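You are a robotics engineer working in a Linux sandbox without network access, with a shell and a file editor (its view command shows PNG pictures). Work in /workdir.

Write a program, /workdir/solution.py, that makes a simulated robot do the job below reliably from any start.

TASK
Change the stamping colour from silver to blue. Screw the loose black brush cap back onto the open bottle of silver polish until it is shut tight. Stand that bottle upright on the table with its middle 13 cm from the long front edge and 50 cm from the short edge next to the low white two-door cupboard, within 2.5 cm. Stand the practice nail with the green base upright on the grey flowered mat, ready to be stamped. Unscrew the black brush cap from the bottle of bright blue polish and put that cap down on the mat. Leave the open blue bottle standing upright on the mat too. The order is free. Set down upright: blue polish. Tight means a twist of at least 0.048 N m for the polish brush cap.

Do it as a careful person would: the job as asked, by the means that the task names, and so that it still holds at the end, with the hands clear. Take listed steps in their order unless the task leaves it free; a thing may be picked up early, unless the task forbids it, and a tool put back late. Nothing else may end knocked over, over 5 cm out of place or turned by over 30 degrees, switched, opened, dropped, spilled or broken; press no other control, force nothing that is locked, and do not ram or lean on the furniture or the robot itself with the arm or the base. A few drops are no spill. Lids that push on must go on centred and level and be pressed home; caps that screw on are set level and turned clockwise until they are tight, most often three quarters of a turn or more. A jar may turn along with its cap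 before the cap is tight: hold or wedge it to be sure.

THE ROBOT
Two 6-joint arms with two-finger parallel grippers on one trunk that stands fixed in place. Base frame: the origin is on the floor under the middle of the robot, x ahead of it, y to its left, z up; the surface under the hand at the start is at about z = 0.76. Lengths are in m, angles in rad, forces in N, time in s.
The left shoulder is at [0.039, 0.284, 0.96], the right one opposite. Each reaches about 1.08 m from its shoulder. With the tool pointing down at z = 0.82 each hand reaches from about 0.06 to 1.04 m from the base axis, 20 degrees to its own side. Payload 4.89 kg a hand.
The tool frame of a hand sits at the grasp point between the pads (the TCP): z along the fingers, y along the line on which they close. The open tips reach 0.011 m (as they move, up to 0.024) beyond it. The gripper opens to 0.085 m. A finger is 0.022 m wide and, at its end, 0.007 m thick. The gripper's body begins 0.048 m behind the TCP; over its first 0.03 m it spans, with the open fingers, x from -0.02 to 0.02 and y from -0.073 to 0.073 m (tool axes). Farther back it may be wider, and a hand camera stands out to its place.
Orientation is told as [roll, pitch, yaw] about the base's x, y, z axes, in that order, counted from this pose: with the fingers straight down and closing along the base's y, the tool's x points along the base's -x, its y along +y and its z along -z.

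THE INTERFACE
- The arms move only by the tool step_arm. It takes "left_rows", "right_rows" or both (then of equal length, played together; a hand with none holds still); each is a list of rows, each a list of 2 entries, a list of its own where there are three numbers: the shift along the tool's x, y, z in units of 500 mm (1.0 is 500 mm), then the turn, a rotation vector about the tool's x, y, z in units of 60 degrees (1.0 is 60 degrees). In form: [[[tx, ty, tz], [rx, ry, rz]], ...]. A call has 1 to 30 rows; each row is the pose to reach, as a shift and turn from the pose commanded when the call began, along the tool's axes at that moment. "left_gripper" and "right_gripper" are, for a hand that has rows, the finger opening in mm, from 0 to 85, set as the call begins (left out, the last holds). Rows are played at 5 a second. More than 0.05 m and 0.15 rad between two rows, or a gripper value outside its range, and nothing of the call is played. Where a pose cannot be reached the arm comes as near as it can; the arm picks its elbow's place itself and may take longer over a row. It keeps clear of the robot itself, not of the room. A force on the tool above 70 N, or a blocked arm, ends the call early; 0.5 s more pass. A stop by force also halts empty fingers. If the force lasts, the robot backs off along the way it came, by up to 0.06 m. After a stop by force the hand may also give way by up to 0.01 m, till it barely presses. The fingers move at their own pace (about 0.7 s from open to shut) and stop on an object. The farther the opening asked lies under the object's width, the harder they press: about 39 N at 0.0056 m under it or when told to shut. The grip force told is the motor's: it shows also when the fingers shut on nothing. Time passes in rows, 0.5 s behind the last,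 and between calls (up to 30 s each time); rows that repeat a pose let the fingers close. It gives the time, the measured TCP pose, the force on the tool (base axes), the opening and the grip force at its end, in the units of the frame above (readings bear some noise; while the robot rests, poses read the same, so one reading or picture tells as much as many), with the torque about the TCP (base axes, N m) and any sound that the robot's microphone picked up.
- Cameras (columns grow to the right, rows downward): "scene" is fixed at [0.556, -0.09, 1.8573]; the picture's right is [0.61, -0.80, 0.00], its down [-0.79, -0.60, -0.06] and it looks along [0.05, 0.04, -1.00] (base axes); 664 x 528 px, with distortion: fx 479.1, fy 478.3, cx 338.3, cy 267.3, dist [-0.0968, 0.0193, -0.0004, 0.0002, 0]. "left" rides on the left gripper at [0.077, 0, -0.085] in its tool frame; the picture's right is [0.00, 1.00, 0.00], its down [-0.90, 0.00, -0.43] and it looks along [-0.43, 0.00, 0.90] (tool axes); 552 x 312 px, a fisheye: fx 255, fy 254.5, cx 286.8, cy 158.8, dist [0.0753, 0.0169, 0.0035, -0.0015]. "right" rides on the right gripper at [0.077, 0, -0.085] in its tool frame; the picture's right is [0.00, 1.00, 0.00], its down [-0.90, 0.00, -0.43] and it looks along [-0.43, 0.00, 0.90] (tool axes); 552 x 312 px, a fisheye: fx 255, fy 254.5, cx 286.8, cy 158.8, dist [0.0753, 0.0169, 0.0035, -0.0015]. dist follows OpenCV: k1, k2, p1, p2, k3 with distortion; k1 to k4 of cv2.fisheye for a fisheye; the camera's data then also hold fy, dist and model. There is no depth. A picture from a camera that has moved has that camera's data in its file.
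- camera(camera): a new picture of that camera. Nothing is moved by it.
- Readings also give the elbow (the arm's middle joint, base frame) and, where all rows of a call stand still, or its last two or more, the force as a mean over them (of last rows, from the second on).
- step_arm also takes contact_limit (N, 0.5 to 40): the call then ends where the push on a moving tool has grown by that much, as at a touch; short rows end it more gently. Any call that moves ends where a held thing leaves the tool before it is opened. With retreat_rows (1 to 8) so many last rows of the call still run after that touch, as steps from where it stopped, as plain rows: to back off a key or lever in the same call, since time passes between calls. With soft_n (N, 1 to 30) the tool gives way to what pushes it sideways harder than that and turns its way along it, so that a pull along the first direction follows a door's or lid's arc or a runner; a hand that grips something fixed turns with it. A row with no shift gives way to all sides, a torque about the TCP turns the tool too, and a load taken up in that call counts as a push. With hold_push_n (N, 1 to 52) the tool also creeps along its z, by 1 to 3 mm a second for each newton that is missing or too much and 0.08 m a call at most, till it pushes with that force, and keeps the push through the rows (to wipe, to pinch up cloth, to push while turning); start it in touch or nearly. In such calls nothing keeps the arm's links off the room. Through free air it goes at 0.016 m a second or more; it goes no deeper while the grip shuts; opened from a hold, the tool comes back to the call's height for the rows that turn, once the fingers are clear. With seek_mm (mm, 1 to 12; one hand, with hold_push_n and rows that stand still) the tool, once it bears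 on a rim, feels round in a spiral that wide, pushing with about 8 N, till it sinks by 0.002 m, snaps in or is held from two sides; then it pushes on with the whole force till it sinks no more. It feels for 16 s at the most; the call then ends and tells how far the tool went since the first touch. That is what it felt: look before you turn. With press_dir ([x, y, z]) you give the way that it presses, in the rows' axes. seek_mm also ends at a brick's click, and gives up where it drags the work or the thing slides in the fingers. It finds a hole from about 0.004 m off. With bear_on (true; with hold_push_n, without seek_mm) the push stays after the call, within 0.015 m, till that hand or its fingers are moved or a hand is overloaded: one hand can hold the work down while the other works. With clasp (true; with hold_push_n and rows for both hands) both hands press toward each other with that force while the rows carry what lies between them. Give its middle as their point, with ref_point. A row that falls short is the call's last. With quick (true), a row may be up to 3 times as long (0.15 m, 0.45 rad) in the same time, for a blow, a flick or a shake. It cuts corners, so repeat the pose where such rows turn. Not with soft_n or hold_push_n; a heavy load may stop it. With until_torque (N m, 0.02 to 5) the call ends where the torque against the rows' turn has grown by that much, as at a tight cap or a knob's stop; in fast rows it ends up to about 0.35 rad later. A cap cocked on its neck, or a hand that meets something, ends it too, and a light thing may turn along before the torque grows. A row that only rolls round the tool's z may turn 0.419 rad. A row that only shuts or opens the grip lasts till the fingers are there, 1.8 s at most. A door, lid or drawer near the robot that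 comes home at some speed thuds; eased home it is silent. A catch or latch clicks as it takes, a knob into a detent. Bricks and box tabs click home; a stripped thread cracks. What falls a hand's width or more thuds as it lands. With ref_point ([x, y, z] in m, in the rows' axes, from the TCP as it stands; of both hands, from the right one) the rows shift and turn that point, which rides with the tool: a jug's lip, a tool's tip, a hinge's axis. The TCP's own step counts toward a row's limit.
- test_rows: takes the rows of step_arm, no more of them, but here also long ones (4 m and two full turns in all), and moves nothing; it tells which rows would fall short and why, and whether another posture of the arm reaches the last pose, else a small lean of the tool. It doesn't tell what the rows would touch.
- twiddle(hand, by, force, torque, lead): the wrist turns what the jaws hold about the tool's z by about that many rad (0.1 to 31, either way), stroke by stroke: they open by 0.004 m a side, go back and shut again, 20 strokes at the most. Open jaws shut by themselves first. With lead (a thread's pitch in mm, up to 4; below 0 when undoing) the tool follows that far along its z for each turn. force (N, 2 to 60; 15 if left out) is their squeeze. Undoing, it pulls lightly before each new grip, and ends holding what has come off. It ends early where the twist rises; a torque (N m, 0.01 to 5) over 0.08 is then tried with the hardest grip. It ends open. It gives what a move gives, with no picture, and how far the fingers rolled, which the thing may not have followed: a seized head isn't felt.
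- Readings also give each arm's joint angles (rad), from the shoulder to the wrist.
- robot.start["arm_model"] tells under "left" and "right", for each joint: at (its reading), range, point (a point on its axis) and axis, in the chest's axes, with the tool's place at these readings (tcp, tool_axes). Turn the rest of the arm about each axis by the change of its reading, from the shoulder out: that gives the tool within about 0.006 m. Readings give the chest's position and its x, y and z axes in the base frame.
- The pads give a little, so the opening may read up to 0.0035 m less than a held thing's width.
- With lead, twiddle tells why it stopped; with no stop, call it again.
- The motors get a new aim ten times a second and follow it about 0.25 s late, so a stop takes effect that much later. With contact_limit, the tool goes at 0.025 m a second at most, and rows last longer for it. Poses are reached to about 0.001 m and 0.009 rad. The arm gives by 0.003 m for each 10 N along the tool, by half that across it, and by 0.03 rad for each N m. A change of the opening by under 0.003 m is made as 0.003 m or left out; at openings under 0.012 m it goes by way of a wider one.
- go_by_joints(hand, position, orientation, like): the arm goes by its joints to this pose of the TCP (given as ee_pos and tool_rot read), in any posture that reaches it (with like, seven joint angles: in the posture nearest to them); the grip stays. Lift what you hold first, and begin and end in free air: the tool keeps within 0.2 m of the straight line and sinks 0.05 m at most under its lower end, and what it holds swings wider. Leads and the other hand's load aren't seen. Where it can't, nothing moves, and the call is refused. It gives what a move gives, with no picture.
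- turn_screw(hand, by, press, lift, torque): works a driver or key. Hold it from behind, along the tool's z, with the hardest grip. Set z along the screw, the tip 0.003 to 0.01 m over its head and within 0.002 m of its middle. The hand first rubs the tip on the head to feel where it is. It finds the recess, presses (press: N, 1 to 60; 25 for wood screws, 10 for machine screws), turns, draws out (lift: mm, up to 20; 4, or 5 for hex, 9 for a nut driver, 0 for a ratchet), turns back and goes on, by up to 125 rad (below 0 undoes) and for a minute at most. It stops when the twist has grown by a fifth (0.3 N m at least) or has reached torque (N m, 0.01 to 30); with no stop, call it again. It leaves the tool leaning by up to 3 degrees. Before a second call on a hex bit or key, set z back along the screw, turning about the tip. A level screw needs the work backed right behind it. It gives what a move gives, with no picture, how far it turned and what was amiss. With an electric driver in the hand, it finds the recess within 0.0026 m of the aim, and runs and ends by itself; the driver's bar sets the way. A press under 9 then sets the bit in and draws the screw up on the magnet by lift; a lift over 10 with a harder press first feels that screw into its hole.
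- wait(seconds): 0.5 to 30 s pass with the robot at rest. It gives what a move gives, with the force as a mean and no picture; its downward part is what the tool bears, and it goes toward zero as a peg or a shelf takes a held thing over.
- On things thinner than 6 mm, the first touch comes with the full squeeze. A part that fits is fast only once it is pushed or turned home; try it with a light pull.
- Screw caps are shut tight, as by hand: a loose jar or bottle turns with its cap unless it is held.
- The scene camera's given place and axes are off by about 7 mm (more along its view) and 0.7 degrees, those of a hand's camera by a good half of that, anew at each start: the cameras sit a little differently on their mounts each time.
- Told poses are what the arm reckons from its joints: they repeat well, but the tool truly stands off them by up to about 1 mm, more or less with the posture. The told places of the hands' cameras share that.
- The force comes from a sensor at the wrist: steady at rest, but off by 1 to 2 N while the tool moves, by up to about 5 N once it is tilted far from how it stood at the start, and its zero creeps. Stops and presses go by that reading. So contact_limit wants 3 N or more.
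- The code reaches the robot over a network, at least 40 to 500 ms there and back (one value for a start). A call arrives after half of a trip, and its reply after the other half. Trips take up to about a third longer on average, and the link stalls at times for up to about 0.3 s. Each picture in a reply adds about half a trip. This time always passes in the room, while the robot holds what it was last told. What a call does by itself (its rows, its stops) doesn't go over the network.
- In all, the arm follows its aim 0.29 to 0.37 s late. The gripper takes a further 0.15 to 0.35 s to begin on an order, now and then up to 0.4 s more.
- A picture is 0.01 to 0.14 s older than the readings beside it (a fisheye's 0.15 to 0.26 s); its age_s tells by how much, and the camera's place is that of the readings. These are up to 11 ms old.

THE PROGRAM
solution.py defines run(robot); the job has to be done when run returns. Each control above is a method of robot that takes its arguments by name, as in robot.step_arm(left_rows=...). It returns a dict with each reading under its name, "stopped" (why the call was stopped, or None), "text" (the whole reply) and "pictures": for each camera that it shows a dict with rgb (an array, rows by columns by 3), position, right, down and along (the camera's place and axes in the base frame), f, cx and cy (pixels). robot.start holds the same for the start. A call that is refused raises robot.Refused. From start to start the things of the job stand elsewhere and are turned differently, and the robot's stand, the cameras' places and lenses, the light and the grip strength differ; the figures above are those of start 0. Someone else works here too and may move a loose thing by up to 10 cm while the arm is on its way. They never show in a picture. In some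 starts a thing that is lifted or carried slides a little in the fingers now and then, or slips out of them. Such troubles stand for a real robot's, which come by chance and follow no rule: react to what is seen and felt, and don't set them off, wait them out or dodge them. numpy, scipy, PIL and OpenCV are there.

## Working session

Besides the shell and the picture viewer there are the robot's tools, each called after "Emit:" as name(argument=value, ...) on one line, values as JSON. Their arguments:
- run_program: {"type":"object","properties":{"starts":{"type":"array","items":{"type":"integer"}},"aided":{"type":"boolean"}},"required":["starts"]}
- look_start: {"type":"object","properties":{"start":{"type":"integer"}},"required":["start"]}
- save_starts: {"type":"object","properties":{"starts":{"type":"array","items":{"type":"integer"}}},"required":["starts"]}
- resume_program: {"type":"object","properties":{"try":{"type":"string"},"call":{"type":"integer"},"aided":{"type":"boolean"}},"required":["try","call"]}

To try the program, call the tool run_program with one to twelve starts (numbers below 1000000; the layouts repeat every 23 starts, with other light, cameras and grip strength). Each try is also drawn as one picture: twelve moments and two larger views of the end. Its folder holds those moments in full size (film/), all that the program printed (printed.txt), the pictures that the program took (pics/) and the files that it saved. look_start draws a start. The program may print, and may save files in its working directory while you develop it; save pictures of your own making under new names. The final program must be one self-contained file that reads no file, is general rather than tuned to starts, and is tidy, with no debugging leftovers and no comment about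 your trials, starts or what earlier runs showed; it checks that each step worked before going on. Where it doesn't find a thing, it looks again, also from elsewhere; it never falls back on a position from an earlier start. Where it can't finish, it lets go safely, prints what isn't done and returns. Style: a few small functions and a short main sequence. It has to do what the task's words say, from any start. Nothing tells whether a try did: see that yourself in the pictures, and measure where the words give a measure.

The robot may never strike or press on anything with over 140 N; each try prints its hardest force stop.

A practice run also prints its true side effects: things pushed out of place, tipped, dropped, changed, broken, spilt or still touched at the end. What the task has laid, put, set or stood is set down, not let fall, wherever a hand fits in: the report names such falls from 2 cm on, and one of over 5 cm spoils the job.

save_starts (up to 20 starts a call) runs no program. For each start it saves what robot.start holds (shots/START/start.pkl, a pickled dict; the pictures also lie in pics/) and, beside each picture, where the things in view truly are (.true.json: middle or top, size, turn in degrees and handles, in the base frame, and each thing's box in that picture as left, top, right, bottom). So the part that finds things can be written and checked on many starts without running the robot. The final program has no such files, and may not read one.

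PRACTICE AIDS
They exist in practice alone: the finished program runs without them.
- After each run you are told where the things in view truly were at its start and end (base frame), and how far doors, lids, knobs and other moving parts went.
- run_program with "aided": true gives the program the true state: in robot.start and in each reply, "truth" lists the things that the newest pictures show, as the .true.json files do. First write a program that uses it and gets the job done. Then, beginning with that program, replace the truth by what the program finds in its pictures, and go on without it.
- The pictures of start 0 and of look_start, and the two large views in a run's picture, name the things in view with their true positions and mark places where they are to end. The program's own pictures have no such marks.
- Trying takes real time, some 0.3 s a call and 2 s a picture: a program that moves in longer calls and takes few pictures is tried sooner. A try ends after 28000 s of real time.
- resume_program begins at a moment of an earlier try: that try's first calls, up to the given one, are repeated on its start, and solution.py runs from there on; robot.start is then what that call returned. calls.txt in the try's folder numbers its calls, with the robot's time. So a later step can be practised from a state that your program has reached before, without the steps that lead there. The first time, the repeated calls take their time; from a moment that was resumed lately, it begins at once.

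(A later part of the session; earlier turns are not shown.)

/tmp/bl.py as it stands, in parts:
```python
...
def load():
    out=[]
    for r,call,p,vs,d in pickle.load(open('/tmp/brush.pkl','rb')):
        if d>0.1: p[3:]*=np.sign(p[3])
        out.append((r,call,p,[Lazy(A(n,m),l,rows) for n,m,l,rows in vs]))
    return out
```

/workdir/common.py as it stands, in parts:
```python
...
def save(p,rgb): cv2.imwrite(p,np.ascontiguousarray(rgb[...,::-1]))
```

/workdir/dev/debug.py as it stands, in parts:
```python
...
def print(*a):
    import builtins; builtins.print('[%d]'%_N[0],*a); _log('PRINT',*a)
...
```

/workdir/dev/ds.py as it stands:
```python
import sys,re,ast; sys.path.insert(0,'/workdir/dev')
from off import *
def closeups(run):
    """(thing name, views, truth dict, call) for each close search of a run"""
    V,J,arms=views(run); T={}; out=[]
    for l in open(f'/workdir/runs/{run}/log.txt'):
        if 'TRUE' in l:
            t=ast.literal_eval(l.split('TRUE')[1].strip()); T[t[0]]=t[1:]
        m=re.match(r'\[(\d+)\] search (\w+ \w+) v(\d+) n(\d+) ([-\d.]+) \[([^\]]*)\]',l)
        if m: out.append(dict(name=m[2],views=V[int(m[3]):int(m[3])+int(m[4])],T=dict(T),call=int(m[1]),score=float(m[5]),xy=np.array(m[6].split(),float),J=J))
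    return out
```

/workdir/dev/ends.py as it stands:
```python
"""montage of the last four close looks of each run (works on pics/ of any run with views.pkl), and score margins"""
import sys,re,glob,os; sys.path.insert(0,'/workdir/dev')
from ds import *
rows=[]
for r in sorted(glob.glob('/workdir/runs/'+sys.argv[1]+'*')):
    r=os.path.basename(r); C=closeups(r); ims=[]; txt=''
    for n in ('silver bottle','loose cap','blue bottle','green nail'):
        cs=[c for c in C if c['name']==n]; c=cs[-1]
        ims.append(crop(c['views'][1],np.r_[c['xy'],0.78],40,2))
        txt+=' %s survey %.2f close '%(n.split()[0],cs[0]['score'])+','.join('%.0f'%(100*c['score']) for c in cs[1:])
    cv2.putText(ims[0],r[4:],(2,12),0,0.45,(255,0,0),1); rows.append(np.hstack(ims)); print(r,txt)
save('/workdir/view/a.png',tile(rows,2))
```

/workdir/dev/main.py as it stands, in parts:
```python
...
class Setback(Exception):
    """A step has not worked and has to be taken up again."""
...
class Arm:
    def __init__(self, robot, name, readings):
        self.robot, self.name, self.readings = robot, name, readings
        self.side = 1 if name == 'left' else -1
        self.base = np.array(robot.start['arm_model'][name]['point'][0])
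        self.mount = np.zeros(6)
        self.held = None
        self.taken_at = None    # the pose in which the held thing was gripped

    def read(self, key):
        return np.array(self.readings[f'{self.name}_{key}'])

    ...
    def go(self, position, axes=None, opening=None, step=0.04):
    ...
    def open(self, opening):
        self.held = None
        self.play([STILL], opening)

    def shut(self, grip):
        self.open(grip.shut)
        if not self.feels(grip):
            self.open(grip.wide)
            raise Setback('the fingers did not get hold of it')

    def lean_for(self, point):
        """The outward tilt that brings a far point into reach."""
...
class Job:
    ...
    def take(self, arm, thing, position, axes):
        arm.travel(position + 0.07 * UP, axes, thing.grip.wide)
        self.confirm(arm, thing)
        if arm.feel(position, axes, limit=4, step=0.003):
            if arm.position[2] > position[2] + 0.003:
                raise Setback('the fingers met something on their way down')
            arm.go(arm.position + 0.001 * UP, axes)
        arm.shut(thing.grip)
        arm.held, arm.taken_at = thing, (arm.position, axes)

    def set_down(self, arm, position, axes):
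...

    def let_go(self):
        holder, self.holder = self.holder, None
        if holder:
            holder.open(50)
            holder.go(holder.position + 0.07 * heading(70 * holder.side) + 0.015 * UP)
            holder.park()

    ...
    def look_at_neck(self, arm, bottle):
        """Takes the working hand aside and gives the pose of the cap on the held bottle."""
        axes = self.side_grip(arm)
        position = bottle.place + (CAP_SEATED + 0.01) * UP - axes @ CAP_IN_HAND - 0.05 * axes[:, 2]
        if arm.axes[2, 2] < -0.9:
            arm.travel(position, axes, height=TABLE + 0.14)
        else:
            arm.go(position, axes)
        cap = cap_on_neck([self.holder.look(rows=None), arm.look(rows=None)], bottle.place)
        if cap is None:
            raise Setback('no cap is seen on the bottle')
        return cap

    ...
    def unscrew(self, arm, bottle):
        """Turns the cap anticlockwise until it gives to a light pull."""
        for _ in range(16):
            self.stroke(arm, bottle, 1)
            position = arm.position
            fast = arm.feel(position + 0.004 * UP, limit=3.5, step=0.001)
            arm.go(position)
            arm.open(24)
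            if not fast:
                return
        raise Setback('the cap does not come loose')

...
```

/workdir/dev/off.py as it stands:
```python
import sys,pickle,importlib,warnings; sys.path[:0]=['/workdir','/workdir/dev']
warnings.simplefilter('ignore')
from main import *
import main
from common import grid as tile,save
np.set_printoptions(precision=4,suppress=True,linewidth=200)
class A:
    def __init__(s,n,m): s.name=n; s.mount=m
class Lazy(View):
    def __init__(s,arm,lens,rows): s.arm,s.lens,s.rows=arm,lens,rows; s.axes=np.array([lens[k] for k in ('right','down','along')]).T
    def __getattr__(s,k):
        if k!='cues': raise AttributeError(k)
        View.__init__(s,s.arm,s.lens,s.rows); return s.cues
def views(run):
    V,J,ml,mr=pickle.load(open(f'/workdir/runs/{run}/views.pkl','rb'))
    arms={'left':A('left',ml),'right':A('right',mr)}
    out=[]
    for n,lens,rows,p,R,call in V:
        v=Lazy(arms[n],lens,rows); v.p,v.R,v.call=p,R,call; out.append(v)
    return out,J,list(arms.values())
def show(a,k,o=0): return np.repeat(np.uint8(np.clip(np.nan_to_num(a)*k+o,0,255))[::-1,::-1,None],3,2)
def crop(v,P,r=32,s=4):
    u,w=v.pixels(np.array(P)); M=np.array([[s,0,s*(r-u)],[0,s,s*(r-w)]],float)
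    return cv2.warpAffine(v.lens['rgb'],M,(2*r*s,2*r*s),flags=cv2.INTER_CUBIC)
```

```bash
cd /workdir; python dev/ends.py 024; cat dev/lg.sh; grep -n -E ">>|PRINT|cap_on_neck" runs/024_start113/log.txt | sed -n 1,200p | cut -c1-170 | sed -n 18,80p
```

```text
024_start105  silver survey 0.39 close 55,44,59,54,62 loose survey 0.43 close 58,70,69 blue survey 0.51 close 60,55,51,67,66 green survey 0.57 close 59,58,57
024_start106  silver survey 0.46 close 56,50,57,51,59 loose survey 0.50 close 56,66,66 blue survey 0.58 close 59,60,60,64,63 green survey 0.59 close 59,51,52
024_start107  silver survey 0.51 close 57,50,55,52,47 loose survey 0.45 close 60,69,71 blue survey 0.54 close 60,54,57,63,65 green survey 0.57 close 62,56,57
024_start108  silver survey 0.51 close 53,48,50,56,46 loose survey 0.48 close 57,68,68 blue survey 0.58 close 58,57,52,66,67 green survey 0.59 close 64,59,59
024_start109  silver survey 0.44 close 48,53,56,46,57 loose survey 0.46 close 60,70,68 blue survey 0.53 close 60,57,60,66,66 green survey 0.60 close 62,2,62,62,57,58
024_start110  silver survey 0.41 close 51,50,56,58,54 loose survey 0.53 close 59,69,69 blue survey 0.60 close 61,59,52,66,63 green survey 0.60 close 58,2,60,59,56,56
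024_start112  silver survey 0.32 close 49,42,61,52,55 loose survey 0.45 close 60,64,67 blue survey 0.54 close 61,56,56,68,68 green survey 0.56 close 58,53,55
024_start113  silver survey 0.43 close 47,53,55,40,50 loose survey 0.48 close 58,70,71 blue survey 0.59 close 62,54,62,55,64,65 green survey 0.58 close 60,54,56
#!/bin/bash
# lg.sh run from-call to-call [grep]
grep -v "TRUE" /workdir/runs/$1/log.txt | awk -F'[][]' -v a=$2 -v b=$3 '$2>=a && $2<=b' | grep -E "${4:-.}" | sed 's/  */ /g; s/ 0\. 0\. 1\. //g; s/contact_limit/cl/; s/None //' | cut -c1-${W:-150}
115:[203] >> take_cap_off  left blue bottle
117:[206] cap_on_neck -> [ 0.5718  0.0206  0.8106  0.0154 -0.0159 -0.9998]
118:[206] >> unscrew  left blue bottle
142:[251] >> pull_cap  left blue bottle
145:[256] cap_on_neck -> [ 0.5711  0.0219  0.8179 -0.0097  0.0998 -0.995 ]
152:[265] cap_on_neck -> [ 0.5711  0.0221  0.8208 -0.0253  0.1296 -0.9912]
153:[265] >> pull_cap  left blue bottle
155:[268] cap_on_neck -> [ 0.5712  0.0219  0.8202 -0.0202  0.1146 -0.9932]
162:[277] cap_on_neck -> [ 0.5713  0.0214  0.8232 -0.0191  0.132  -0.9911]
163:[277] >> pull_cap  left blue bottle
165:[280] cap_on_neck -> [ 0.5716  0.0205  0.8228  0.0023  0.0731 -0.9973]
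171:[286] PRINT open_blue: the cap does not come off
172:[286] >> make_safe 
174:[291] >> open_blue 
178:[297] cap_on_neck -> [ 0.5742  0.0191  0.8174  0.1125 -0.0804 -0.9904]
179:[297] >> hold  blue bottle right
185:[303] >> take_cap_off  left blue bottle
187:[306] cap_on_neck -> [ 0.5739  0.0209  0.8151  0.0075  0.0525 -0.9986]
188:[306] >> unscrew  left blue bottle
197:[321] >> pull_cap  left blue bottle
200:[326] cap_on_neck -> [ 0.5726  0.0209  0.816   0.0055  0.0101 -0.9999]
206:[334] >> lay_cap  left -20
212:[340] >> place_cap 
216:[349] >> place_blue 
219:[357] >> take  right blue bottle
228:[375] >> place_nail 
231:[382] >> take  left green nail
240:[401] >> place_silver 
242:[408] >> place_cap 
246:[415] >> place_blue 
249:[421] >> place_nail 
252:[428] PRINT Done.
```

View /workdir/view/a.png

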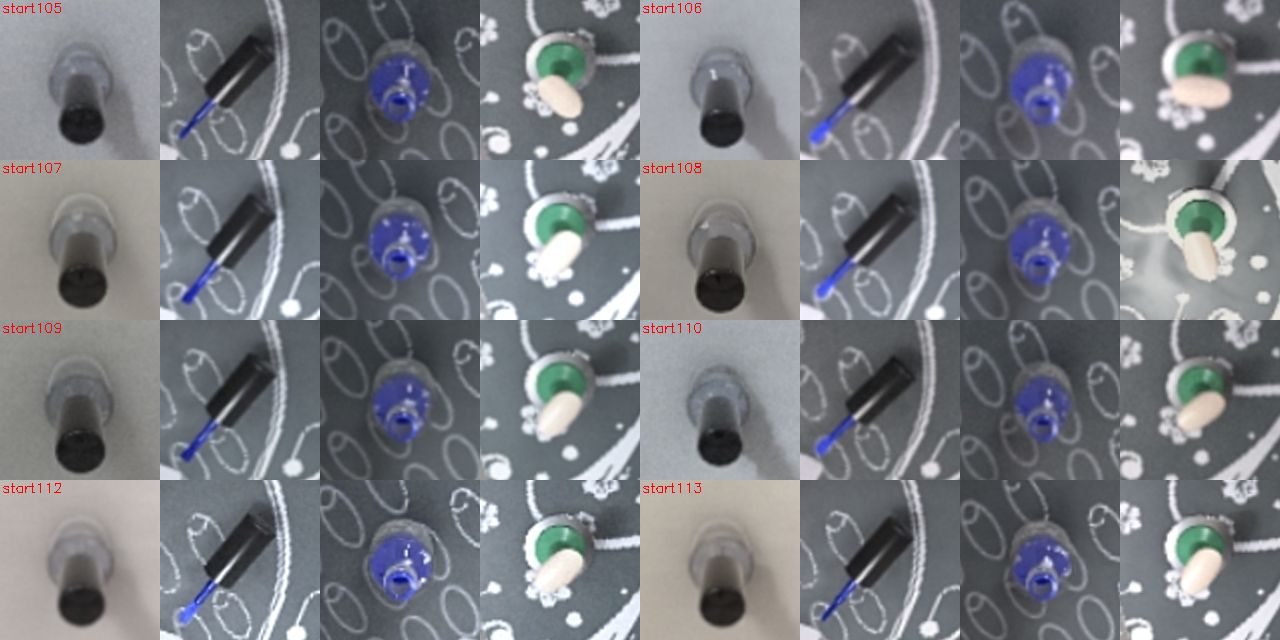

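```bash
cd /workdir; W=190 dev/lg.sh 024_start113 235 336; echo; W=190 dev/lg.sh 024_start109 290 330
```

```text
[235] play left 10.500 {} [0.5707 0.0196 0.8356] yaw -115 F [-1.3 -0.2 -0.2] Tz -0.010 w 16.8/20 
[237] play left (cl) [0.5717 0.0201 0.8372] yaw -25 F [ 0.8 -0.5 -0.2] Tz -0.030 w 16.8/20 TOUCH
[239] play left 24 {} [0.5711 0.0195 0.8365] yaw -25 F [ 0.9 -0.2 0.2] Tz -0.010 w 24.0/0 
[241] play left 10.500 {} [0.5709 0.0196 0.8358] yaw -115 F [-0.5 0.1 -0.5] Tz -0.010 w 16.8/20 
[243] play left (cl) [0.5719 0.0198 0.8372] yaw -25 F [ 0.8 -1.2 -0.3] Tz -0.020 w 16.8/20 TOUCH
[245] play left 24 {} [0.5709 0.0199 0.8365] yaw -25 F [ 0.6 -0.7 -0.3] Tz -0.010 w 24.0/0 
[247] play left 10.500 {} [0.5711 0.02 0.8355] yaw -115 F [-0.1 -1.2 0. ] Tz -0.020 w 16.8/19 
[249] play left (cl) [0.5713 0.0198 0.8411] yaw -25 F [ 0.1 -0.8 -0.5] Tz -0.030 w 16.8/20 
[251] play left 24 {} [0.5714 0.0201 0.8359] yaw -25 F [-0.3 -0.5 0.1] Tz -0.010 w 24.0/0 
[251] >> pull_cap left blue bottle
[254] play left (cl) [0.6251 0.0483 0.8631] yaw 28 F [ 0.4 -1.4 -0.6] Tz -0.220 w 24.0/0 
[256] refine (v58 v59) CAP_OUTLINE -> (0.510 [ 0.5711 0.0219 0.8179 -0.0097 0.0998 -0.995 ])
[256] cap_on_neck -> [ 0.5711 0.0219 0.8179 -0.0097 0.0998 -0.995 ]
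[257] play left 44 {} [0.6166 0.0433 0.8523] yaw 28 F [ 0.4 -0.5 0.3] Tz -0.130 w 44.0/0 
[258] play left (cl) [0.5875 0.0285 0.8313] yaw 28 F [ 0.7 -0.5 -0.6] Tz -0.150 w 44.0/0 
[259] play left 10.500 {} [0.5875 0.0288 0.8314] yaw 28 F [ 0.7 -0.3 -0.1] Tz -0.190 w 16.8/20 
[260] play left (cl) [0.5875 0.0288 0.8335] yaw 28 F [ 1.9 -0.5 -0.3] Tz -0.210 w 16.8/19 TOUCH
[262] play left 36 {} [0.587 0.0276 0.831 ] yaw 28 F [ 0.7 -0.8 0.6] Tz -0.170 w 36.0/0 
[265] refine (v60 v61) CAP_OUTLINE -> (0.525 [ 0.5711 0.0221 0.8208 -0.0253 0.1296 -0.9912])
[265] cap_on_neck -> [ 0.5711 0.0221 0.8208 -0.0253 0.1296 -0.9912]
[265] >> pull_cap left blue bottle
[268] refine (v62 v63) CAP_OUTLINE -> (0.516 [ 0.5712 0.0219 0.8202 -0.0202 0.1146 -0.9932])
[268] cap_on_neck -> [ 0.5712 0.0219 0.8202 -0.0202 0.1146 -0.9932]
[269] play left 44 {} [0.6167 0.0443 0.8549] yaw 28 F [ 1. -1. 0.] Tz -0.210 w 44.0/0 
[270] play left (cl) [0.5879 0.0289 0.833 ] yaw 28 F [ 0.9 -1.1 1.1] Tz -0.210 w 44.0/0 
[271] play left 10.500 {} [0.588 0.0289 0.833 ] yaw 28 F [ 0.6 -1.1 0.9] Tz -0.190 w 16.8/20 
[272] play left (cl) [0.5883 0.0283 0.8354] yaw 28 F [ 0.6 -1.2 0.7] Tz -0.270 w 16.8/20 TOUCH
[274] play left 36 {} [0.5864 0.0285 0.8331] yaw 28 F [ 1. -1.7 0.6] Tz -0.310 w 35.5/0 
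[277] refine (v64 v65) CAP_OUTLINE -> (0.534 [ 0.5713 0.0214 0.8232 -0.0191 0.132 -0.9911])
[277] cap_on_neck -> [ 0.5713 0.0214 0.8232 -0.0191 0.132 -0.9911]
[277] >> pull_cap left blue bottle
[280] refine (v66 v67) CAP_OUTLINE -> (0.516 [ 0.5716 0.0205 0.8228 0.0023 0.0731 -0.9973])
[280] cap_on_neck -> [ 0.5716 0.0205 0.8228 0.0023 0.0731 -0.9973]
[281] play left 44 {} [0.6164 0.0445 0.8565] yaw 28 F [ 0.7 -1. -0.1] Tz -0.200 w 43.5/0 
[282] play left (cl) [0.5876 0.0281 0.8364] yaw 28 F [ 1.2 -1. 0. ] Tz -0.230 w 43.5/0 
[283] play left 10.500 {} [0.5876 0.0282 0.8365] yaw 28 F [ 0.5 -0.3 -0.2] Tz -0.150 w 16.8/20 
[284] play left (cl) [0.588 0.0283 0.8383] yaw 28 F [ 2. 0.2 -0.4] Tz -0.210 w 16.8/20 TOUCH
[286] play left 36 {} [0.5864 0.0273 0.8352] yaw 28 F [ 1.3 -1.2 -0.3] Tz -0.240 w 36.0/0 
[286] PRINT open_blue: the cap does not come off
[286] >> make_safe 
[288] play right 50 {} [0.5754 0.0089 0.7933] yaw -70 F [ 0.9 0.7 -0.6] Tz 0.080 w 50.0/0 
[291] >> open_blue 
[297] search blue bottle v68 n3 0.621 [0.573 0.02 ] 2nd 0.019 [ 0.59 -0.01]
[297] roomiest -> [0.57 0.02 0.76]
[297] refine (v68 v69 v70) CAP_OUTLINE -> (0.517 [ 0.5742 0.0191 0.8174 0.1125 -0.0804 -0.9904])
[297] cap_on_neck -> [ 0.5742 0.0191 0.8174 0.1125 -0.0804 -0.9904]
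[297] >> hold blue bottle right
[300] play right (cl) [ 0.5977 -0.0469 0.7939] yaw -70 F [0.7 0.1 0.4] Tz 0.030 w 60.0/0 
[301] refine (v71) BLUE+CAP_ON_TOP -> (0.583 [0.5739 0.0161 0.76])
[301] refine (v71) p+p -> (-0.034 [0.5696 0.0193 0.76])
[302] play right (cl) [0.5768 0.0098 0.7832] yaw -70 F [ 1.5 -0.4 -0.2] Tz 0.090 w 60.0/0 
[303] play right 20 {} [0.5768 0.0099 0.7832] yaw -70 F [ 1.1 -0.5 -0.4] Tz 0.040 w 27.5/24 
[303] >> take_cap_off left blue bottle
[306] refine (v72 v73) CAP_OUTLINE -> (0.524 [ 0.5739 0.0209 0.8151 0.0075 0.0525 -0.9986])
[306] cap_on_neck -> [ 0.5739 0.0209 0.8151 0.0075 0.0525 -0.9986]
[306] >> unscrew left blue bottle
[309] play left (cl) [0.5736 0.0205 0.8661] yaw -115 F [ 0.2 -1.2 0.3] Tz -0.010 w 26.0/0 
[310] play left (cl) [0.5729 0.021 0.8354] yaw -115 F [ 0.4 -0.3 -0.2] Tz -0.020 w 26.0/0 
[311] play left 10.500 {} [0.5727 0.0197 0.8352] yaw -115 F [ 0.6 -0.6 0.4] Tz -0.030 w 16.8/20 
[313] play left (cl) [0.5735 0.0204 0.8373] yaw -25 F [ 0.1 -0.3 0.3] Tz -0.030 w 16.5/18 TOUCH
[315] play left 24 {} [0.5734 0.0204 0.8366] yaw -25 F [-0.3 -0.4 0.5] Tz -0.030 w 24.5/0 
[317] play left 10.500 {} [0.5728 0.0201 0.8358] yaw -115 F [-0.1 1.1 0.4] Tz -0.020 w 16.5/19 
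[319] play left (cl) [0.5734 0.0202 0.8402] yaw -25 F [-0.2 0.2 -0.7] Tz -0.040 w 16.5/19 
[321] play left 24 {} [0.5727 0.0197 0.8373] yaw -25 F [ 0. -0.6 0.2] Tz -0.020 w 24.0/0 
[321] >> pull_cap left blue bottle
[324] play left (cl) [0.6269 0.0483 0.8623] yaw 28 F [ 0.8 -0.9 -0.1] Tz -0.210 w 24.0/0 
[326] refine (v74 v75) CAP_OUTLINE -> (0.519 [ 0.5726 0.0209 0.816 0.0055 0.0101 -0.9999])
[326] cap_on_neck -> [ 0.5726 0.0209 0.816 0.0055 0.0101 -0.9999]
[327] play left 44 {} [0.6187 0.044 0.8489] yaw 28 F [ 0.8 -0.8 -0.5] Tz -0.180 w 44.0/0 
[328] play left (cl) [0.5892 0.0284 0.8289] yaw 28 F [ 0.7 -0.6 0. ] Tz -0.160 w 44.0/0 
[329] play left 10.500 {} [0.5882 0.0285 0.8288] yaw 28 F [0.1 0.1 0.2] Tz -0.160 w 15.5/18 
[330] play left (cl) [0.589 0.0286 0.8771] yaw 28 F [ 1.1 -0.6 0.1] Tz -0.210 w 15.5/17 
[331] play right 50 {} [0.5762 0.0102 0.7836] yaw -70 F [ 0.8 -0.3 -0.2] Tz 0.010 w 49.5/0 
[334] >> lay_cap left -20
[334] roomiest -> [ 0.822 -0.157 0.761]
[336] play left (cl) [ 0.81 -0.152 0.8166] yaw -20 F [ 0.3 -1.3 -0.4] Tz 0.050 w 15.5/18 

[297] search blue bottle v61 n3 0.663 [ 0.8764 -0.2465] 2nd -0.020 [ 0.84 -0.22]
[297] >> place_nail 
[304] search green nail v64 n3 0.624 [0.9649 0.1573] 2nd 0.040 [0.97 0.18]
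[304] roomiest -> [ 0.855 -0.055 0.761]
[304] >> take left green nail
[306] play left (cl) [0.9631 0.1591 0.8664] yaw -31 F [-0.6 -0.3 -0.1] Tz 0.010 w 40.0/0 
[307] refine (v67) p -> (0.640 [0.9652 0.1572 0.76])
[308] play left (cl) [0.963 0.159 0.7964] yaw -31 F [-0.2 0.3 -0.1] Tz 0.010 w 40.0/0 
[309] play left 7 {} [0.9629 0.159 0.7965] yaw -31 F [ 0. -0.1 -0.3] Tz 0.030 w 5.9/0 
[310] play left 40 {} [0.9629 0.159 0.7965] yaw -31 F [ 0. -0.2 -0.2] Tz 0.040 w 40.0/0 
[310] PRINT place_nail: the fingers did not get hold of it
[310] >> make_safe 
[311] >> place_nail 
[317] search green nail v68 n3 0.018 [0.9543 0.1321] 2nd 0.015 [0.93 0.13]
[323] search green nail v71 n3 0.619 [1.0063 0.2322] 2nd 0.241 [0.83 0.15]
[329] search green nail v74 n3 0.622 [1.0066 0.2323] 2nd 0.031 [1.02 0.26]
[329] roomiest -> [ 0.855 -0.055 0.761]
[329] >> take left green nail
```

```bash
cd /workdir; W=170 dev/lg.sh 024_start113 196 236; python - <<'E'
import sys; sys.path.insert(0,'dev')
from off import *
V,J,A=views('024_start113')
ims=[]
for i in range(55,76):
    v=V[i]; print(i,v.arm.name,v.call,v.p)
    if v.arm.name=='right' and v.p[2]<0.81:
        im=crop(v,[0.571,0.02,0.80],110,1.4) if 0 else cv2.resize(v.lens['rgb'][:, 150:420],None,fx=1,fy=1)
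        im=np.ascontiguousarray(im); cv2.putText(im,str(i),(2,12),0,0.45,(255,0,0),1); ims.append(im)
save('view/a.png',tile(ims,5))
E
```

```text
[197] search blue bottle v52 n3 0.543 [0.5708 0.0196] 2nd 0.011 [0.6 0.04]
[197] refine (v52 v53 v54) CAP_OUTLINE -> (0.477 [ 0.5724 0.0184 0.8135 0.1305 -0.0779 -0.9884])
[197] cap_on_neck -> [ 0.5724 0.0184 0.8135 0.1305 -0.0779 -0.9884]
[197] >> hold blue bottle right
[200] play right (cl) [ 0.5951 -0.0473 0.7937] yaw -70 F [0.9 0.4 0.3] Tz 0.060 w 60.5/0 
[201] refine (v55) BLUE+CAP_ON_TOP -> (0.629 [0.5709 0.0169 0.76])
[202] play right (cl) [0.5752 0.0092 0.7835] yaw -70 F [0.8 0. 0.1] Tz 0.040 w 60.5/0 
[203] play right 20 {} [0.5752 0.0092 0.7835] yaw -70 F [ 0.7 -0.1 -0.1] Tz 0.030 w 28.0/26 
[203] >> take_cap_off left blue bottle
[206] refine (v56 v57) CAP_OUTLINE -> (0.524 [ 0.5718 0.0206 0.8106 0.0154 -0.0159 -0.9998])
[206] cap_on_neck -> [ 0.5718 0.0206 0.8106 0.0154 -0.0159 -0.9998]
[206] >> unscrew left blue bottle
[209] play left (cl) [0.5717 0.0194 0.8661] yaw -115 F [0.7 0. 1.3] Tz -0.020 w 26.5/0 
[210] play left (cl) [0.5718 0.0197 0.8356] yaw -115 F [-0.9 -0.1 0.9] Tz 0.000 w 26.5/0 
[211] play left 10.500 {} [0.5717 0.0198 0.8356] yaw -115 F [-1.1 0.1 0.5] Tz 0.000 w 16.8/18 
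[213] play left (cl) [0.5721 0.0204 0.8371] yaw -25 F [ 1.2 -0.5 0. ] Tz 0.000 w 16.8/18 TOUCH
[215] play left 24 {} [0.5706 0.02 0.8368] yaw -25 F [ 0.9 -1. -0.6] Tz 0.000 w 23.5/0 
[217] play left 10.500 {} [0.5715 0.02 0.8358] yaw -115 F [-0.3 0.3 -0.2] Tz -0.010 w 16.8/21 
[219] play left (cl) [0.5723 0.02 0.8376] yaw -25 F [ 0.7 0.4 -0.4] Tz -0.010 w 16.8/21 TOUCH
[221] play left 24 {} [0.5722 0.0201 0.836 ] yaw -25 F [0.3 0.3 0.1] Tz -0.010 w 23.5/0 
[223] play left 10.500 {} [0.5713 0.0198 0.8361] yaw -115 F [ 1.3 -0.5 0.3] Tz 0.000 w 16.8/20 
[225] play left (cl) [0.5719 0.0196 0.8377] yaw -25 F [ 1.4 0. -0.7] Tz -0.010 w 16.8/20 TOUCH
[227] play left 24 {} [0.5708 0.0197 0.8366] yaw -25 F [ 0.3 0.4 -0.3] Tz 0.000 w 23.5/0 
[229] play left 10.500 {} [0.5708 0.0199 0.836 ] yaw -115 F [-0.4 -0.5 -0.1] Tz 0.000 w 16.8/20 
[231] play left (cl) [0.5711 0.02 0.8376] yaw -25 F [ 0.6 0.3 -0.9] Tz -0.030 w 16.8/20 TOUCH
[233] play left 24 {} [0.5713 0.0193 0.837 ] yaw -25 F [ 0.8 -0.4 -0.5] Tz -0.030 w 23.5/0 
[235] play left 10.500 {} [0.5707 0.0196 0.8356] yaw -115 F [-1.3 -0.2 -0.2] Tz -0.010 w 16.8/20 
55 right 201 [ 0.5951 -0.0473  0.7937]
56 right 205 [0.5751 0.0092 0.7835]
57 left 206 [0.6252 0.0482 0.8636]
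58 right 255 [0.5746 0.0091 0.7876]
59 left 256 [0.6251 0.0483 0.8631]
60 right 264 [0.5749 0.0092 0.7892]
61 left 265 [0.6254 0.0489 0.8619]
62 right 267 [0.5748 0.0091 0.7893]
63 left 268 [0.625  0.0478 0.8634]
64 right 276 [0.5751 0.0088 0.7914]
65 left 277 [0.625  0.0481 0.8634]
66 right 279 [0.5751 0.0088 0.7914]
67 left 280 [0.6254 0.0476 0.8633]
68 left 293 [0.5712 0.0201 0.9001]
69 left 295 [0.5711 0.02   0.8999]
70 left 297 [0.5717 0.0198 0.9   ]
71 right 301 [ 0.5977 -0.0469  0.7939]
72 right 305 [0.5768 0.0098 0.7832]
73 left 306 [0.6266 0.0493 0.8628]
74 right 325 [0.5762 0.0102 0.7835]
75 left 326 [0.6269 0.0483 0.8623]
```

View /workdir/view/a.png

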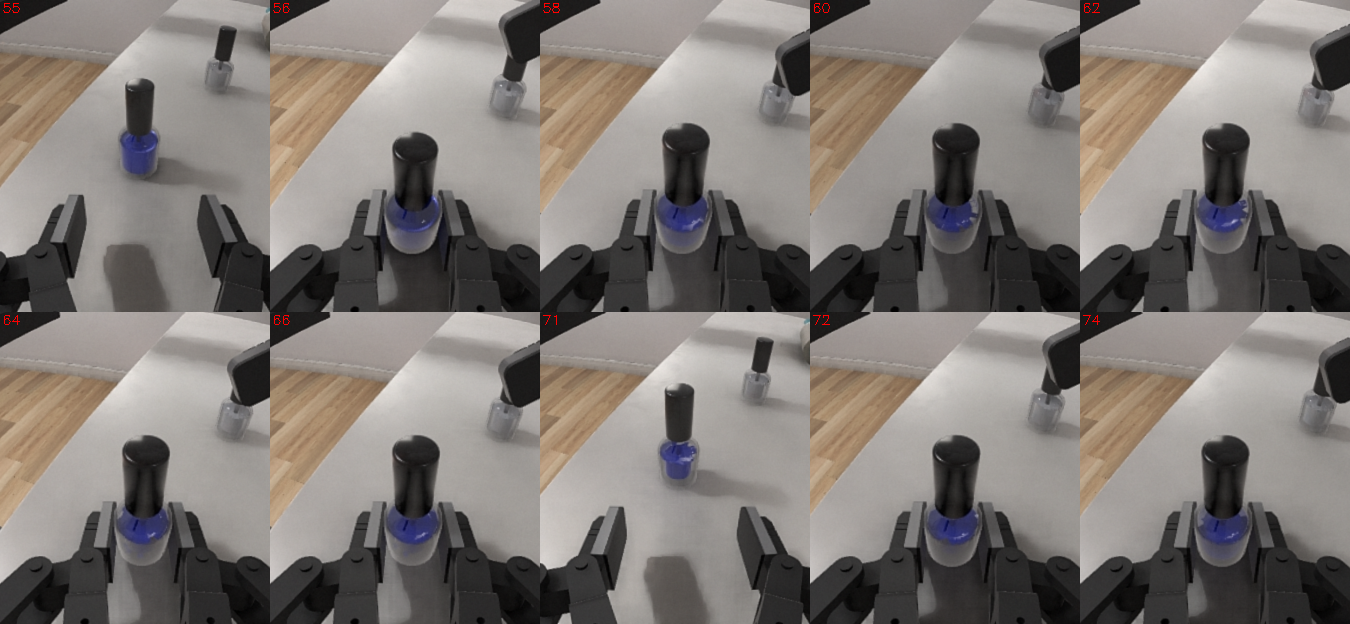

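```bash
cd /workdir; for r in runs/02[134]_*; do echo -n "$r: "; grep -E "play right (20|50) " $r/log.txt | grep "yaw -70" | sed 's/  */ /g' | awk '{printf "%s %s %s | ", $1,$4,$0 ~ /./ ? $8 : ""}'; echo -n "  strokes: "; awk '/>> open_blue/{f=1} f&&/play left 10.5/{n++} END{print n}' $r/log.txt; done
```

```text
runs/021_start16: [229] 20 0.7834] | [287] 50 0.7874] |   strokes: 8
runs/021_start17: [203] 20 0.783 | [261] 50 0.7868] |   strokes: 8
runs/021_start18: [194] 20 0.7841] | [252] 50 0.7886] |   strokes: 8
runs/021_start19: [780] 20 0.7836] | [832] 50 0.7869] |   strokes: 7
runs/021_start20: [197] 20 0.7842] | [255] 50 0.788 |   strokes: 8
runs/021_start21: [217] 20 0.7836] | [269] 50 0.7873] |   strokes: 7
runs/021_start22: [203] 20 0.7836] | [261] 50 0.7874] |   strokes: 8
runs/023_start101: [204] 20 0.7833] | [262] 50 0.7876] |   strokes: 8
runs/023_start102: [221] 20 0.7833] | [273] 50 0.7866] |   strokes: 7
runs/023_start103: [230] 20 0.7835] | [288] 50 0.7886] |   strokes: 8
runs/023_start104: [197] 20 0.7838] | [255] 50 0.7881] |   strokes: 8
runs/023_start19: [197] 20 0.7831] | [249] 50 0.7869] |   strokes: 7
runs/023_start42: [202] 20 0.7834] | [260] 50 0.7878] |   strokes: 8
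runs/024_start105: [199] 20 0.7828] | [251] 50 0.7859] |   strokes: 7
runs/024_start106: [200] 20 0.7836] | [258] 50 0.7885] |   strokes: 8
runs/024_start107: [202] 20 0.7832] | [260] 50 0.7877] |   strokes: 8
runs/024_start108: [199] 20 0.7845] | [257] 50 0.7893] |   strokes: 8
runs/024_start109: [196] 20 0.7838] | [254] 50 0.7871] |   strokes: 8
runs/024_start110: [206] 20 0.7837] | [264] 50 0.7876] |   strokes: 8
runs/024_start112: [200] 20 0.7841] | [258] 50 0.7884] |   strokes: 8
runs/024_start113: [203] 20 0.7835] | [288] 50 0.7933] | [303] 20 0.7832] | [331] 50 0.7836] |   strokes: 13
```

```bash
cd /workdir; grep -l "slipped" runs/*/printed.txt; for r in 021_start21 023_start102 021_start16; do n=$(grep slipped runs/$r/printed.txt | head -1 | sed 's/\[\([0-9]*\)\].*/\1/'); echo "== $r $n"; W=170 dev/lg.sh $r $((n-6)) $((n+12)); done; grep -E "play left (20|50) " runs/024_*/log.txt | grep "yaw 70" | sed 's/  */ /g' | cut -c1-90
```

```text
runs/017_start0/printed.txt
runs/018_start0/printed.txt
runs/018_start5/printed.txt
runs/019_start12/printed.txt
runs/019_start13/printed.txt
runs/021_start16/printed.txt
runs/021_start21/printed.txt
runs/023_start102/printed.txt
== 021_start21 327
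[321] play left (cl) [0.9219 0.1776 0.8677] yaw -1 F [-0.3 0.4 0.9] Tz 0.010 w 40.0/0 
[322] refine (v73) p -> (0.634 [0.9235 0.1768 0.76])
[323] play left (cl) [0.9221 0.177 0.7974] yaw -1 F [-0.4 0.5 0.8] Tz 0.010 w 40.0/0 
[324] play left 7 {} [0.9219 0.1769 0.7975] yaw -1 F [-0.8 1.1 0.5] Tz -0.010 w 11.5/17 
[327] play left (cl) [0.8631 0.0107 0.8178] yaw -42 F [-0.5 0.8 2.2] Tz 0.000 w 6.7/0 stopped in row 13 (left hand): the held thing left the tool; the commanded pose is n
[327] PRINT place_nail: the green nail has slipped from the fingers
[327] >> make_safe 
[328] play left 40 {} [0.8631 0.0107 0.8178] yaw -42 F [-0.2 1.2 1.1] Tz -0.010 w 40.0/0 
[329] >> place_nail 
[335] search green nail v74 n3 0.568 [0.8523 0.0205] 2nd 0.043 [ 0.84 -0.01]
[335] roomiest -> [0.864 0.01 0.761]
[335] >> take left green nail
[337] play left (cl) [0.852 0.0217 0.8665] yaw -42 F [-0.2 1.2 1.1] Tz 0.000 w 40.0/0 
[338] refine (v77) p -> (0.595 [0.8531 0.0198 0.76])
[339] play left (cl) [0.8509 0.021 0.7972] yaw -42 F [0.3 1.2 1.3] Tz -0.020 w 40.0/0 
== 023_start102 51
[45] search silver bottle v17 n3 0.540 [0.5711 0.0992] 2nd 0.054 [0.59 0.11]
[45] roomiest -> [ 0.57 -0.02 0.76]
[45] >> take left silver bottle
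[47] play left (cl) [0.5714 0.0993 0.8622] yaw -32 F [-0.6 0. 0.3] Tz -0.010 w 52.5/0 
[48] refine (v20) GLASS+OPENING -> (0.591 [0.5709 0.0998 0.76])
[49] play left (cl) [0.571 0.099 0.7923] yaw -32 F [0. 0.2 0.1] Tz 0.010 w 52.5/0 
[50] play left 20 {} [0.571 0.099 0.7923] yaw -32 F [0.1 0.3 0.1] Tz 0.010 w 27.3/35 
[51] play left {} [0.571 0.0989 0.8275] yaw -32 F [ 0.1 0.3 -0.5] Tz -0.010 w 17.7/0 stopped in row 3 (left hand): the held thing left the tool; the commanded pose is now
[51] PRINT shut_silver: the silver bottle has slipped from the fingers
[51] >> make_safe 
[52] play left 40 {} [0.5711 0.0989 0.8275] yaw -32 F [ 0. 0.6 -0.5] Tz -0.010 w 39.7/0 
[53] >> shut_silver 
[59] search silver bottle v21 n3 0.535 [0.5697 0.0943] 2nd 0.034 [0.59 0.11]
[59] roomiest -> [ 0.57 -0.02 0.76]
[59] >> take left silver bottle
[61] play left (cl) [0.5695 0.0938 0.8622] yaw -32 F [ 0.2 -0.4 0.5] Tz 0.000 w 52.8/0 
[62] refine (v24) GLASS+OPENING -> (0.663 [0.5701 0.0944 0.76])
[63] play left (cl) [0.5694 0.094 0.7922] yaw -33 F [-0.3 -0.2 0.1] Tz 0.000 w 52.8/0 
== 021_start16 82
[76] play right (cl) [ 0.9164 -0.0766 0.8566] yaw 25 F [-1.5 -1.4 0.7] Tz 0.030 w 30.0/0 
[77] refine (v27) CAP_OUTLINE+p -> (0.649 [ 0.9294 -0.0702 0.7695 0.905 0.4253 0. ])
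[78] play right (cl) [ 0.9168 -0.0762 0.7872] yaw 24 F [-0.1 -0.5 1.9] Tz 0.020 w 30.0/0 
[79] play right 10.500 {} [ 0.9169 -0.0763 0.7877] yaw 24 F [ 0. -1.5 3.3] Tz 0.060 w 15.5/23 
[81] >> hold silver bottle left
[82] play right {} [ 0.7986 -0.0758 0.879 ] yaw 24 F [-1.1 -1.5 0.6] Tz 0.040 w 9.2/0 stopped in row 2 (right hand): the held thing left the tool; the commanded pose is n
[82] PRINT shut_silver: the loose cap has slipped from the fingers
[82] >> make_safe 
[83] play right 40 {} [ 0.7984 -0.0756 0.8792] yaw 24 F [-0.8 -1.3 0.3] Tz 0.030 w 40.0/0 
[84] >> shut_silver 
[90] search silver bottle v28 n3 0.470 [ 0.6174 -0.0202] 2nd -0.009 [ 0.62 -0.01]
[90] roomiest -> [ 0.618 -0.02 0.76 ]
[90] refine (v28 v29 v30) CAP_OUTLINE -> (0.131 [ 0.6192 -0.0285 0.8203 0.1025 0.4451 -0.8896])
[90] cap_on_neck -> None
[90] >> pick_cap right
runs/024_start105/log.txt:[88] play left 20 {} [ 0.6139 -0.0089 0.7844] yaw 70 F [-1.5 -1.
runs/024_start105/log.txt:[138] play left 50 {} [ 0.6141 -0.0086 0.7844] yaw 70 F [-2.2 -2
runs/024_start106/log.txt:[86] play left 20 {} [ 0.5715 -0.0106 0.7835] yaw 70 F [-1.1 1.5
runs/024_start106/log.txt:[139] play left 50 {} [ 0.5713 -0.0107 0.7834] yaw 70 F [-1.6 1.
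runs/024_start107/log.txt:[88] play left 20 {} [ 0.622 -0.0082 0.7832] yaw 70 F [-0.1 3.6 
runs/024_start107/log.txt:[141] play left 50 {} [ 0.6229 -0.0079 0.7832] yaw 70 F [-0.4 3.
runs/024_start108/log.txt:[88] play left 20 {} [ 0.6272 -0.0093 0.7835] yaw 70 F [-1. -0.1
runs/024_start108/log.txt:[138] play left 50 {} [ 0.6272 -0.0091 0.7835] yaw 70 F [-1.2 0.
runs/024_start109/log.txt:[89] play left 20 {} [ 0.6224 -0.0095 0.7842] yaw 70 F [ 0.8 -1.
runs/024_start109/log.txt:[135] play left 50 {} [ 0.6222 -0.0094 0.7842] yaw 70 F [ 0.4 -2
runs/024_start110/log.txt:[86] play left 20 {} [ 0.5666 -0.0104 0.7841] yaw 70 F [ 2.1 0.4
runs/024_start110/log.txt:[145] play left 50 {} [ 0.5665 -0.011 0.784 ] yaw 70 F [ 1.7 0.2
runs/024_start112/log.txt:[87] play left 20 {} [ 0.5803 -0.0093 0.7833] yaw 70 F [-3.4 -3.
runs/024_start112/log.txt:[139] play left 50 {} [ 0.58 -0.009 0.7834] yaw 70 F [-3.1 -4. 4
runs/024_start113/log.txt:[87] play left 20 {} [ 0.5724 -0.0092 0.7827] yaw 70 F [ 0.7 -0.
runs/024_start113/log.txt:[142] play left 50 {} [ 0.5727 -0.0104 0.7829] yaw 70 F [ 0.9 -1
```

```bash
cd /workdir; ls shots | head -30; python - <<'E'
import json,glob
f=sorted(glob.glob('shots/0/**/*scene*.true.json',recursive=True))[0]
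T=json.load(open(f))
T=T if isinstance(T,list) else T.get('things',T)
for t in T:
    c=t.get('centre') or t.get('middle') or t.get('top')
    print(t['name'],c,t.get('size'))
E
```

```text
0
1
10
11
12
13
14
15
16
17
18
19
2
20
21
22
3
4
5
6
7
8
9
silver stamping polish [0.531, -0.203, 0.783] [0.028, 0.028, 0.047]
table front strip [0.605, -0.05, 0.76] [1.2, 0.24]
practice nail on the green stand [0.915, 0.208, 0.777] [0.032, 0.032, 0.033]
flowered work mat [0.898, -0.05, 0.761] [0.42, 0.285, 0.001]
blue stamping polish [0.65, -0.2, 0.783] [0.028, 0.028, 0.047]
polish brush cap [0.65, -0.2, 0.798] [0.016, 0.016, 0.061]
polish brush cap [0.815, -0.365, 0.798] [0.016, 0.016, 0.061]
polish brush cap [0.875, -0.31, 0.798] [0.016, 0.016, 0.061]
polish brush cap [0.82, -0.43, 0.798] [0.016, 0.016, 0.061]
white stamping polish [0.815, -0.365, 0.783] [0.028, 0.028, 0.047]
polish brush cap [0.885, -0.37, 0.798] [0.016, 0.016, 0.061]
black stamping polish [0.875, -0.31, 0.783] [0.028, 0.028, 0.047]
gel polish bottle [0.82, -0.43, 0.783] [0.028, 0.028, 0.047]
practice nail on the pink stand [0.8, 0.205, 0.777] [0.032, 0.032, 0.033]
practice nail on the white stand [0.79, 0.12, 0.778] [0.032, 0.032, 0.033]
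practice nail on the yellow stand [0.805, 0.265, 0.777] [0.032, 0.032, 0.033]
```

View /workdir/runs/024_start113/film.png

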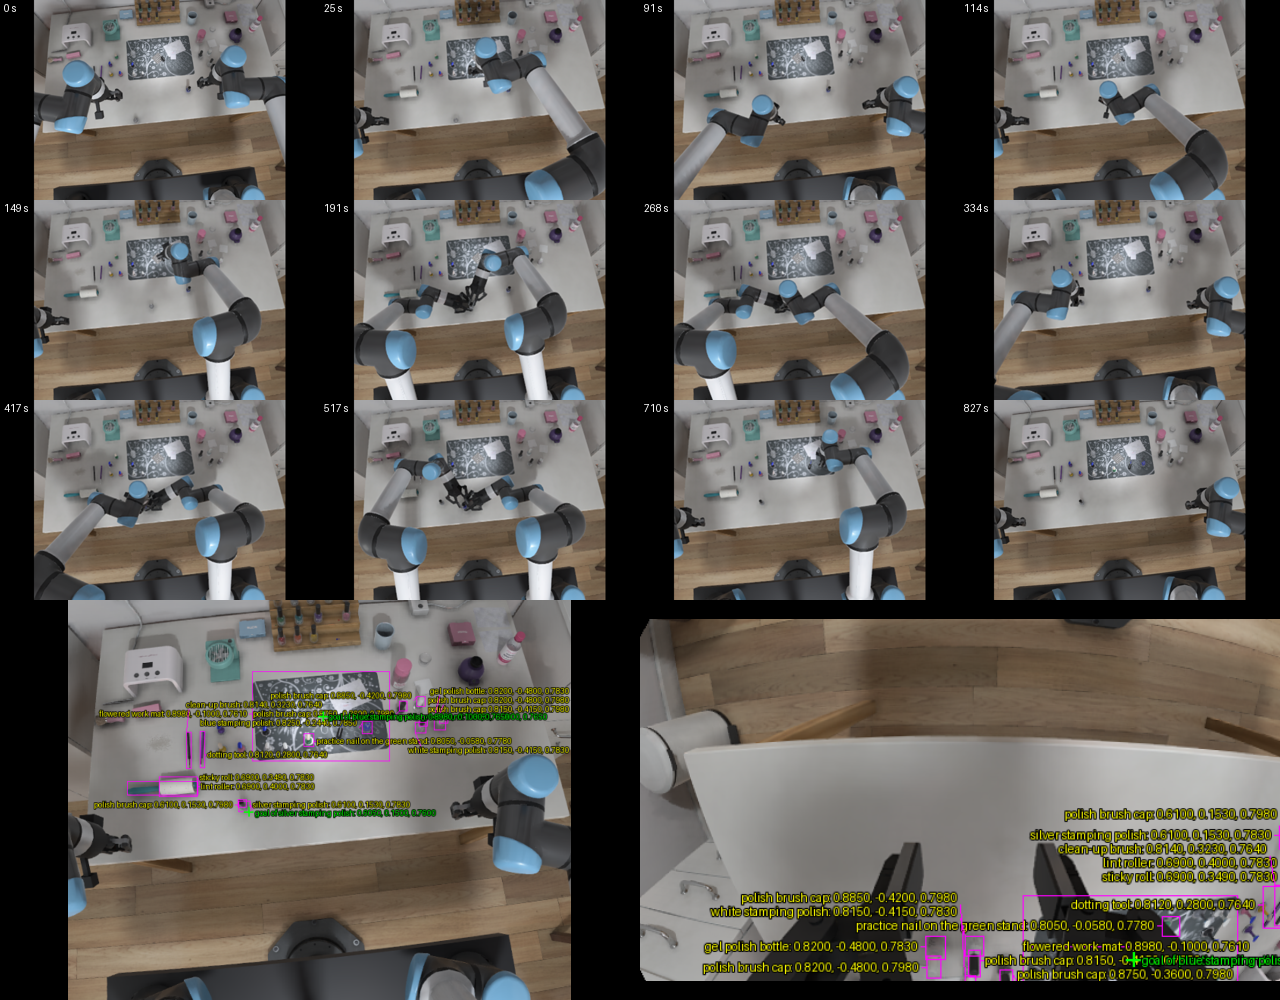

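```bash
cd /workdir; python - <<'E'
import sys; sys.path.insert(0,'dev')
from off import *
V,J,A=views('024_start113')
ims=[V[i].lens['rgb'] for i in (3,4,5,9,10,15)]
save('view/a.png',tile(ims,2))
E
```

```text
(no output)
```

View /workdir/view/a.png

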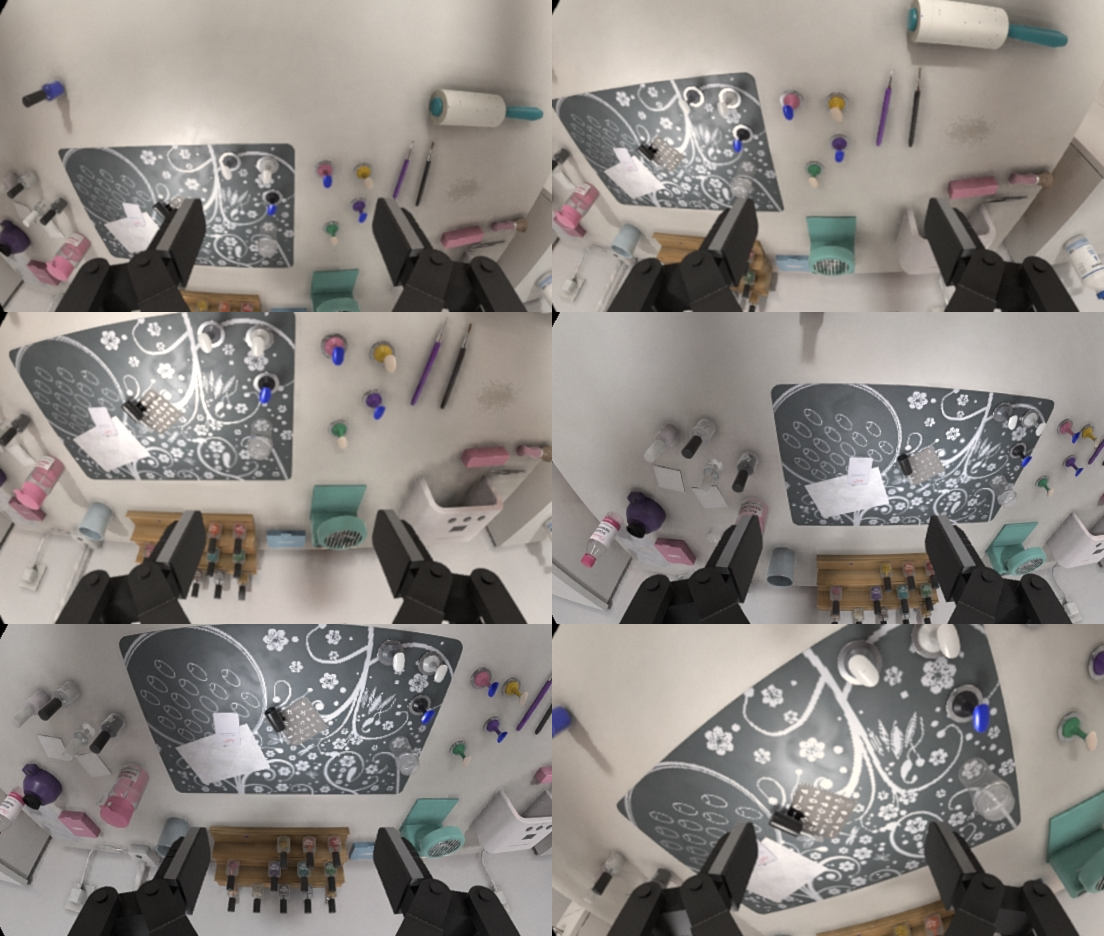

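```bash
cd /workdir; python - <<'E'
s=open('dev/main.py').read()
def rep(a,b):
    global s
    assert s.count(a)==1,(a,s.count(a))
    s=s.replace(a,b)
rep("""        self.taken_at = None    # the pose in which the held thing was gripped
""","""        self.taken_at = None    # the pose in which the fingers last got hold of something
""")
rep("""            raise Setback('the fingers did not get hold of it')
""","""            raise Setback('the fingers did not get hold of it')
        self.taken_at = self.position, self.axes
""")
rep("""        arm.held, arm.taken_at = thing, (arm.position, axes)
""","""        arm.held = thing
""")
rep("""    def let_go(self):
""","""    def release_cap(self, arm, opening):
        \"\"\"Opens the working hand, and stands the bottle down again if a pull has drawn it up.\"\"\"
        arm.open(opening)
        position, axes = self.holder.taken_at
        if self.holder.position[2] > position[2] + 0.001:
            self.holder.go(position, axes)

    def let_go(self):
""")
rep("""            arm.go(position, axes)
            arm.open(36)
            self.cap.pose = None
""","""            arm.go(position, axes)
            self.release_cap(arm, 36)
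            self.cap.pose = None
""")
rep("""            arm.go(position)
            arm.open(24)
            if not fast:
""","""            arm.go(position)
            self.release_cap(arm, 24)
            if not fast:
""")
open('dev/main.py','w').write(s)
E
cat dev/main.py dev/debug.py > solution.py; python -c "import solution" ; rm -f log.txt
```

```text
(no output)
```

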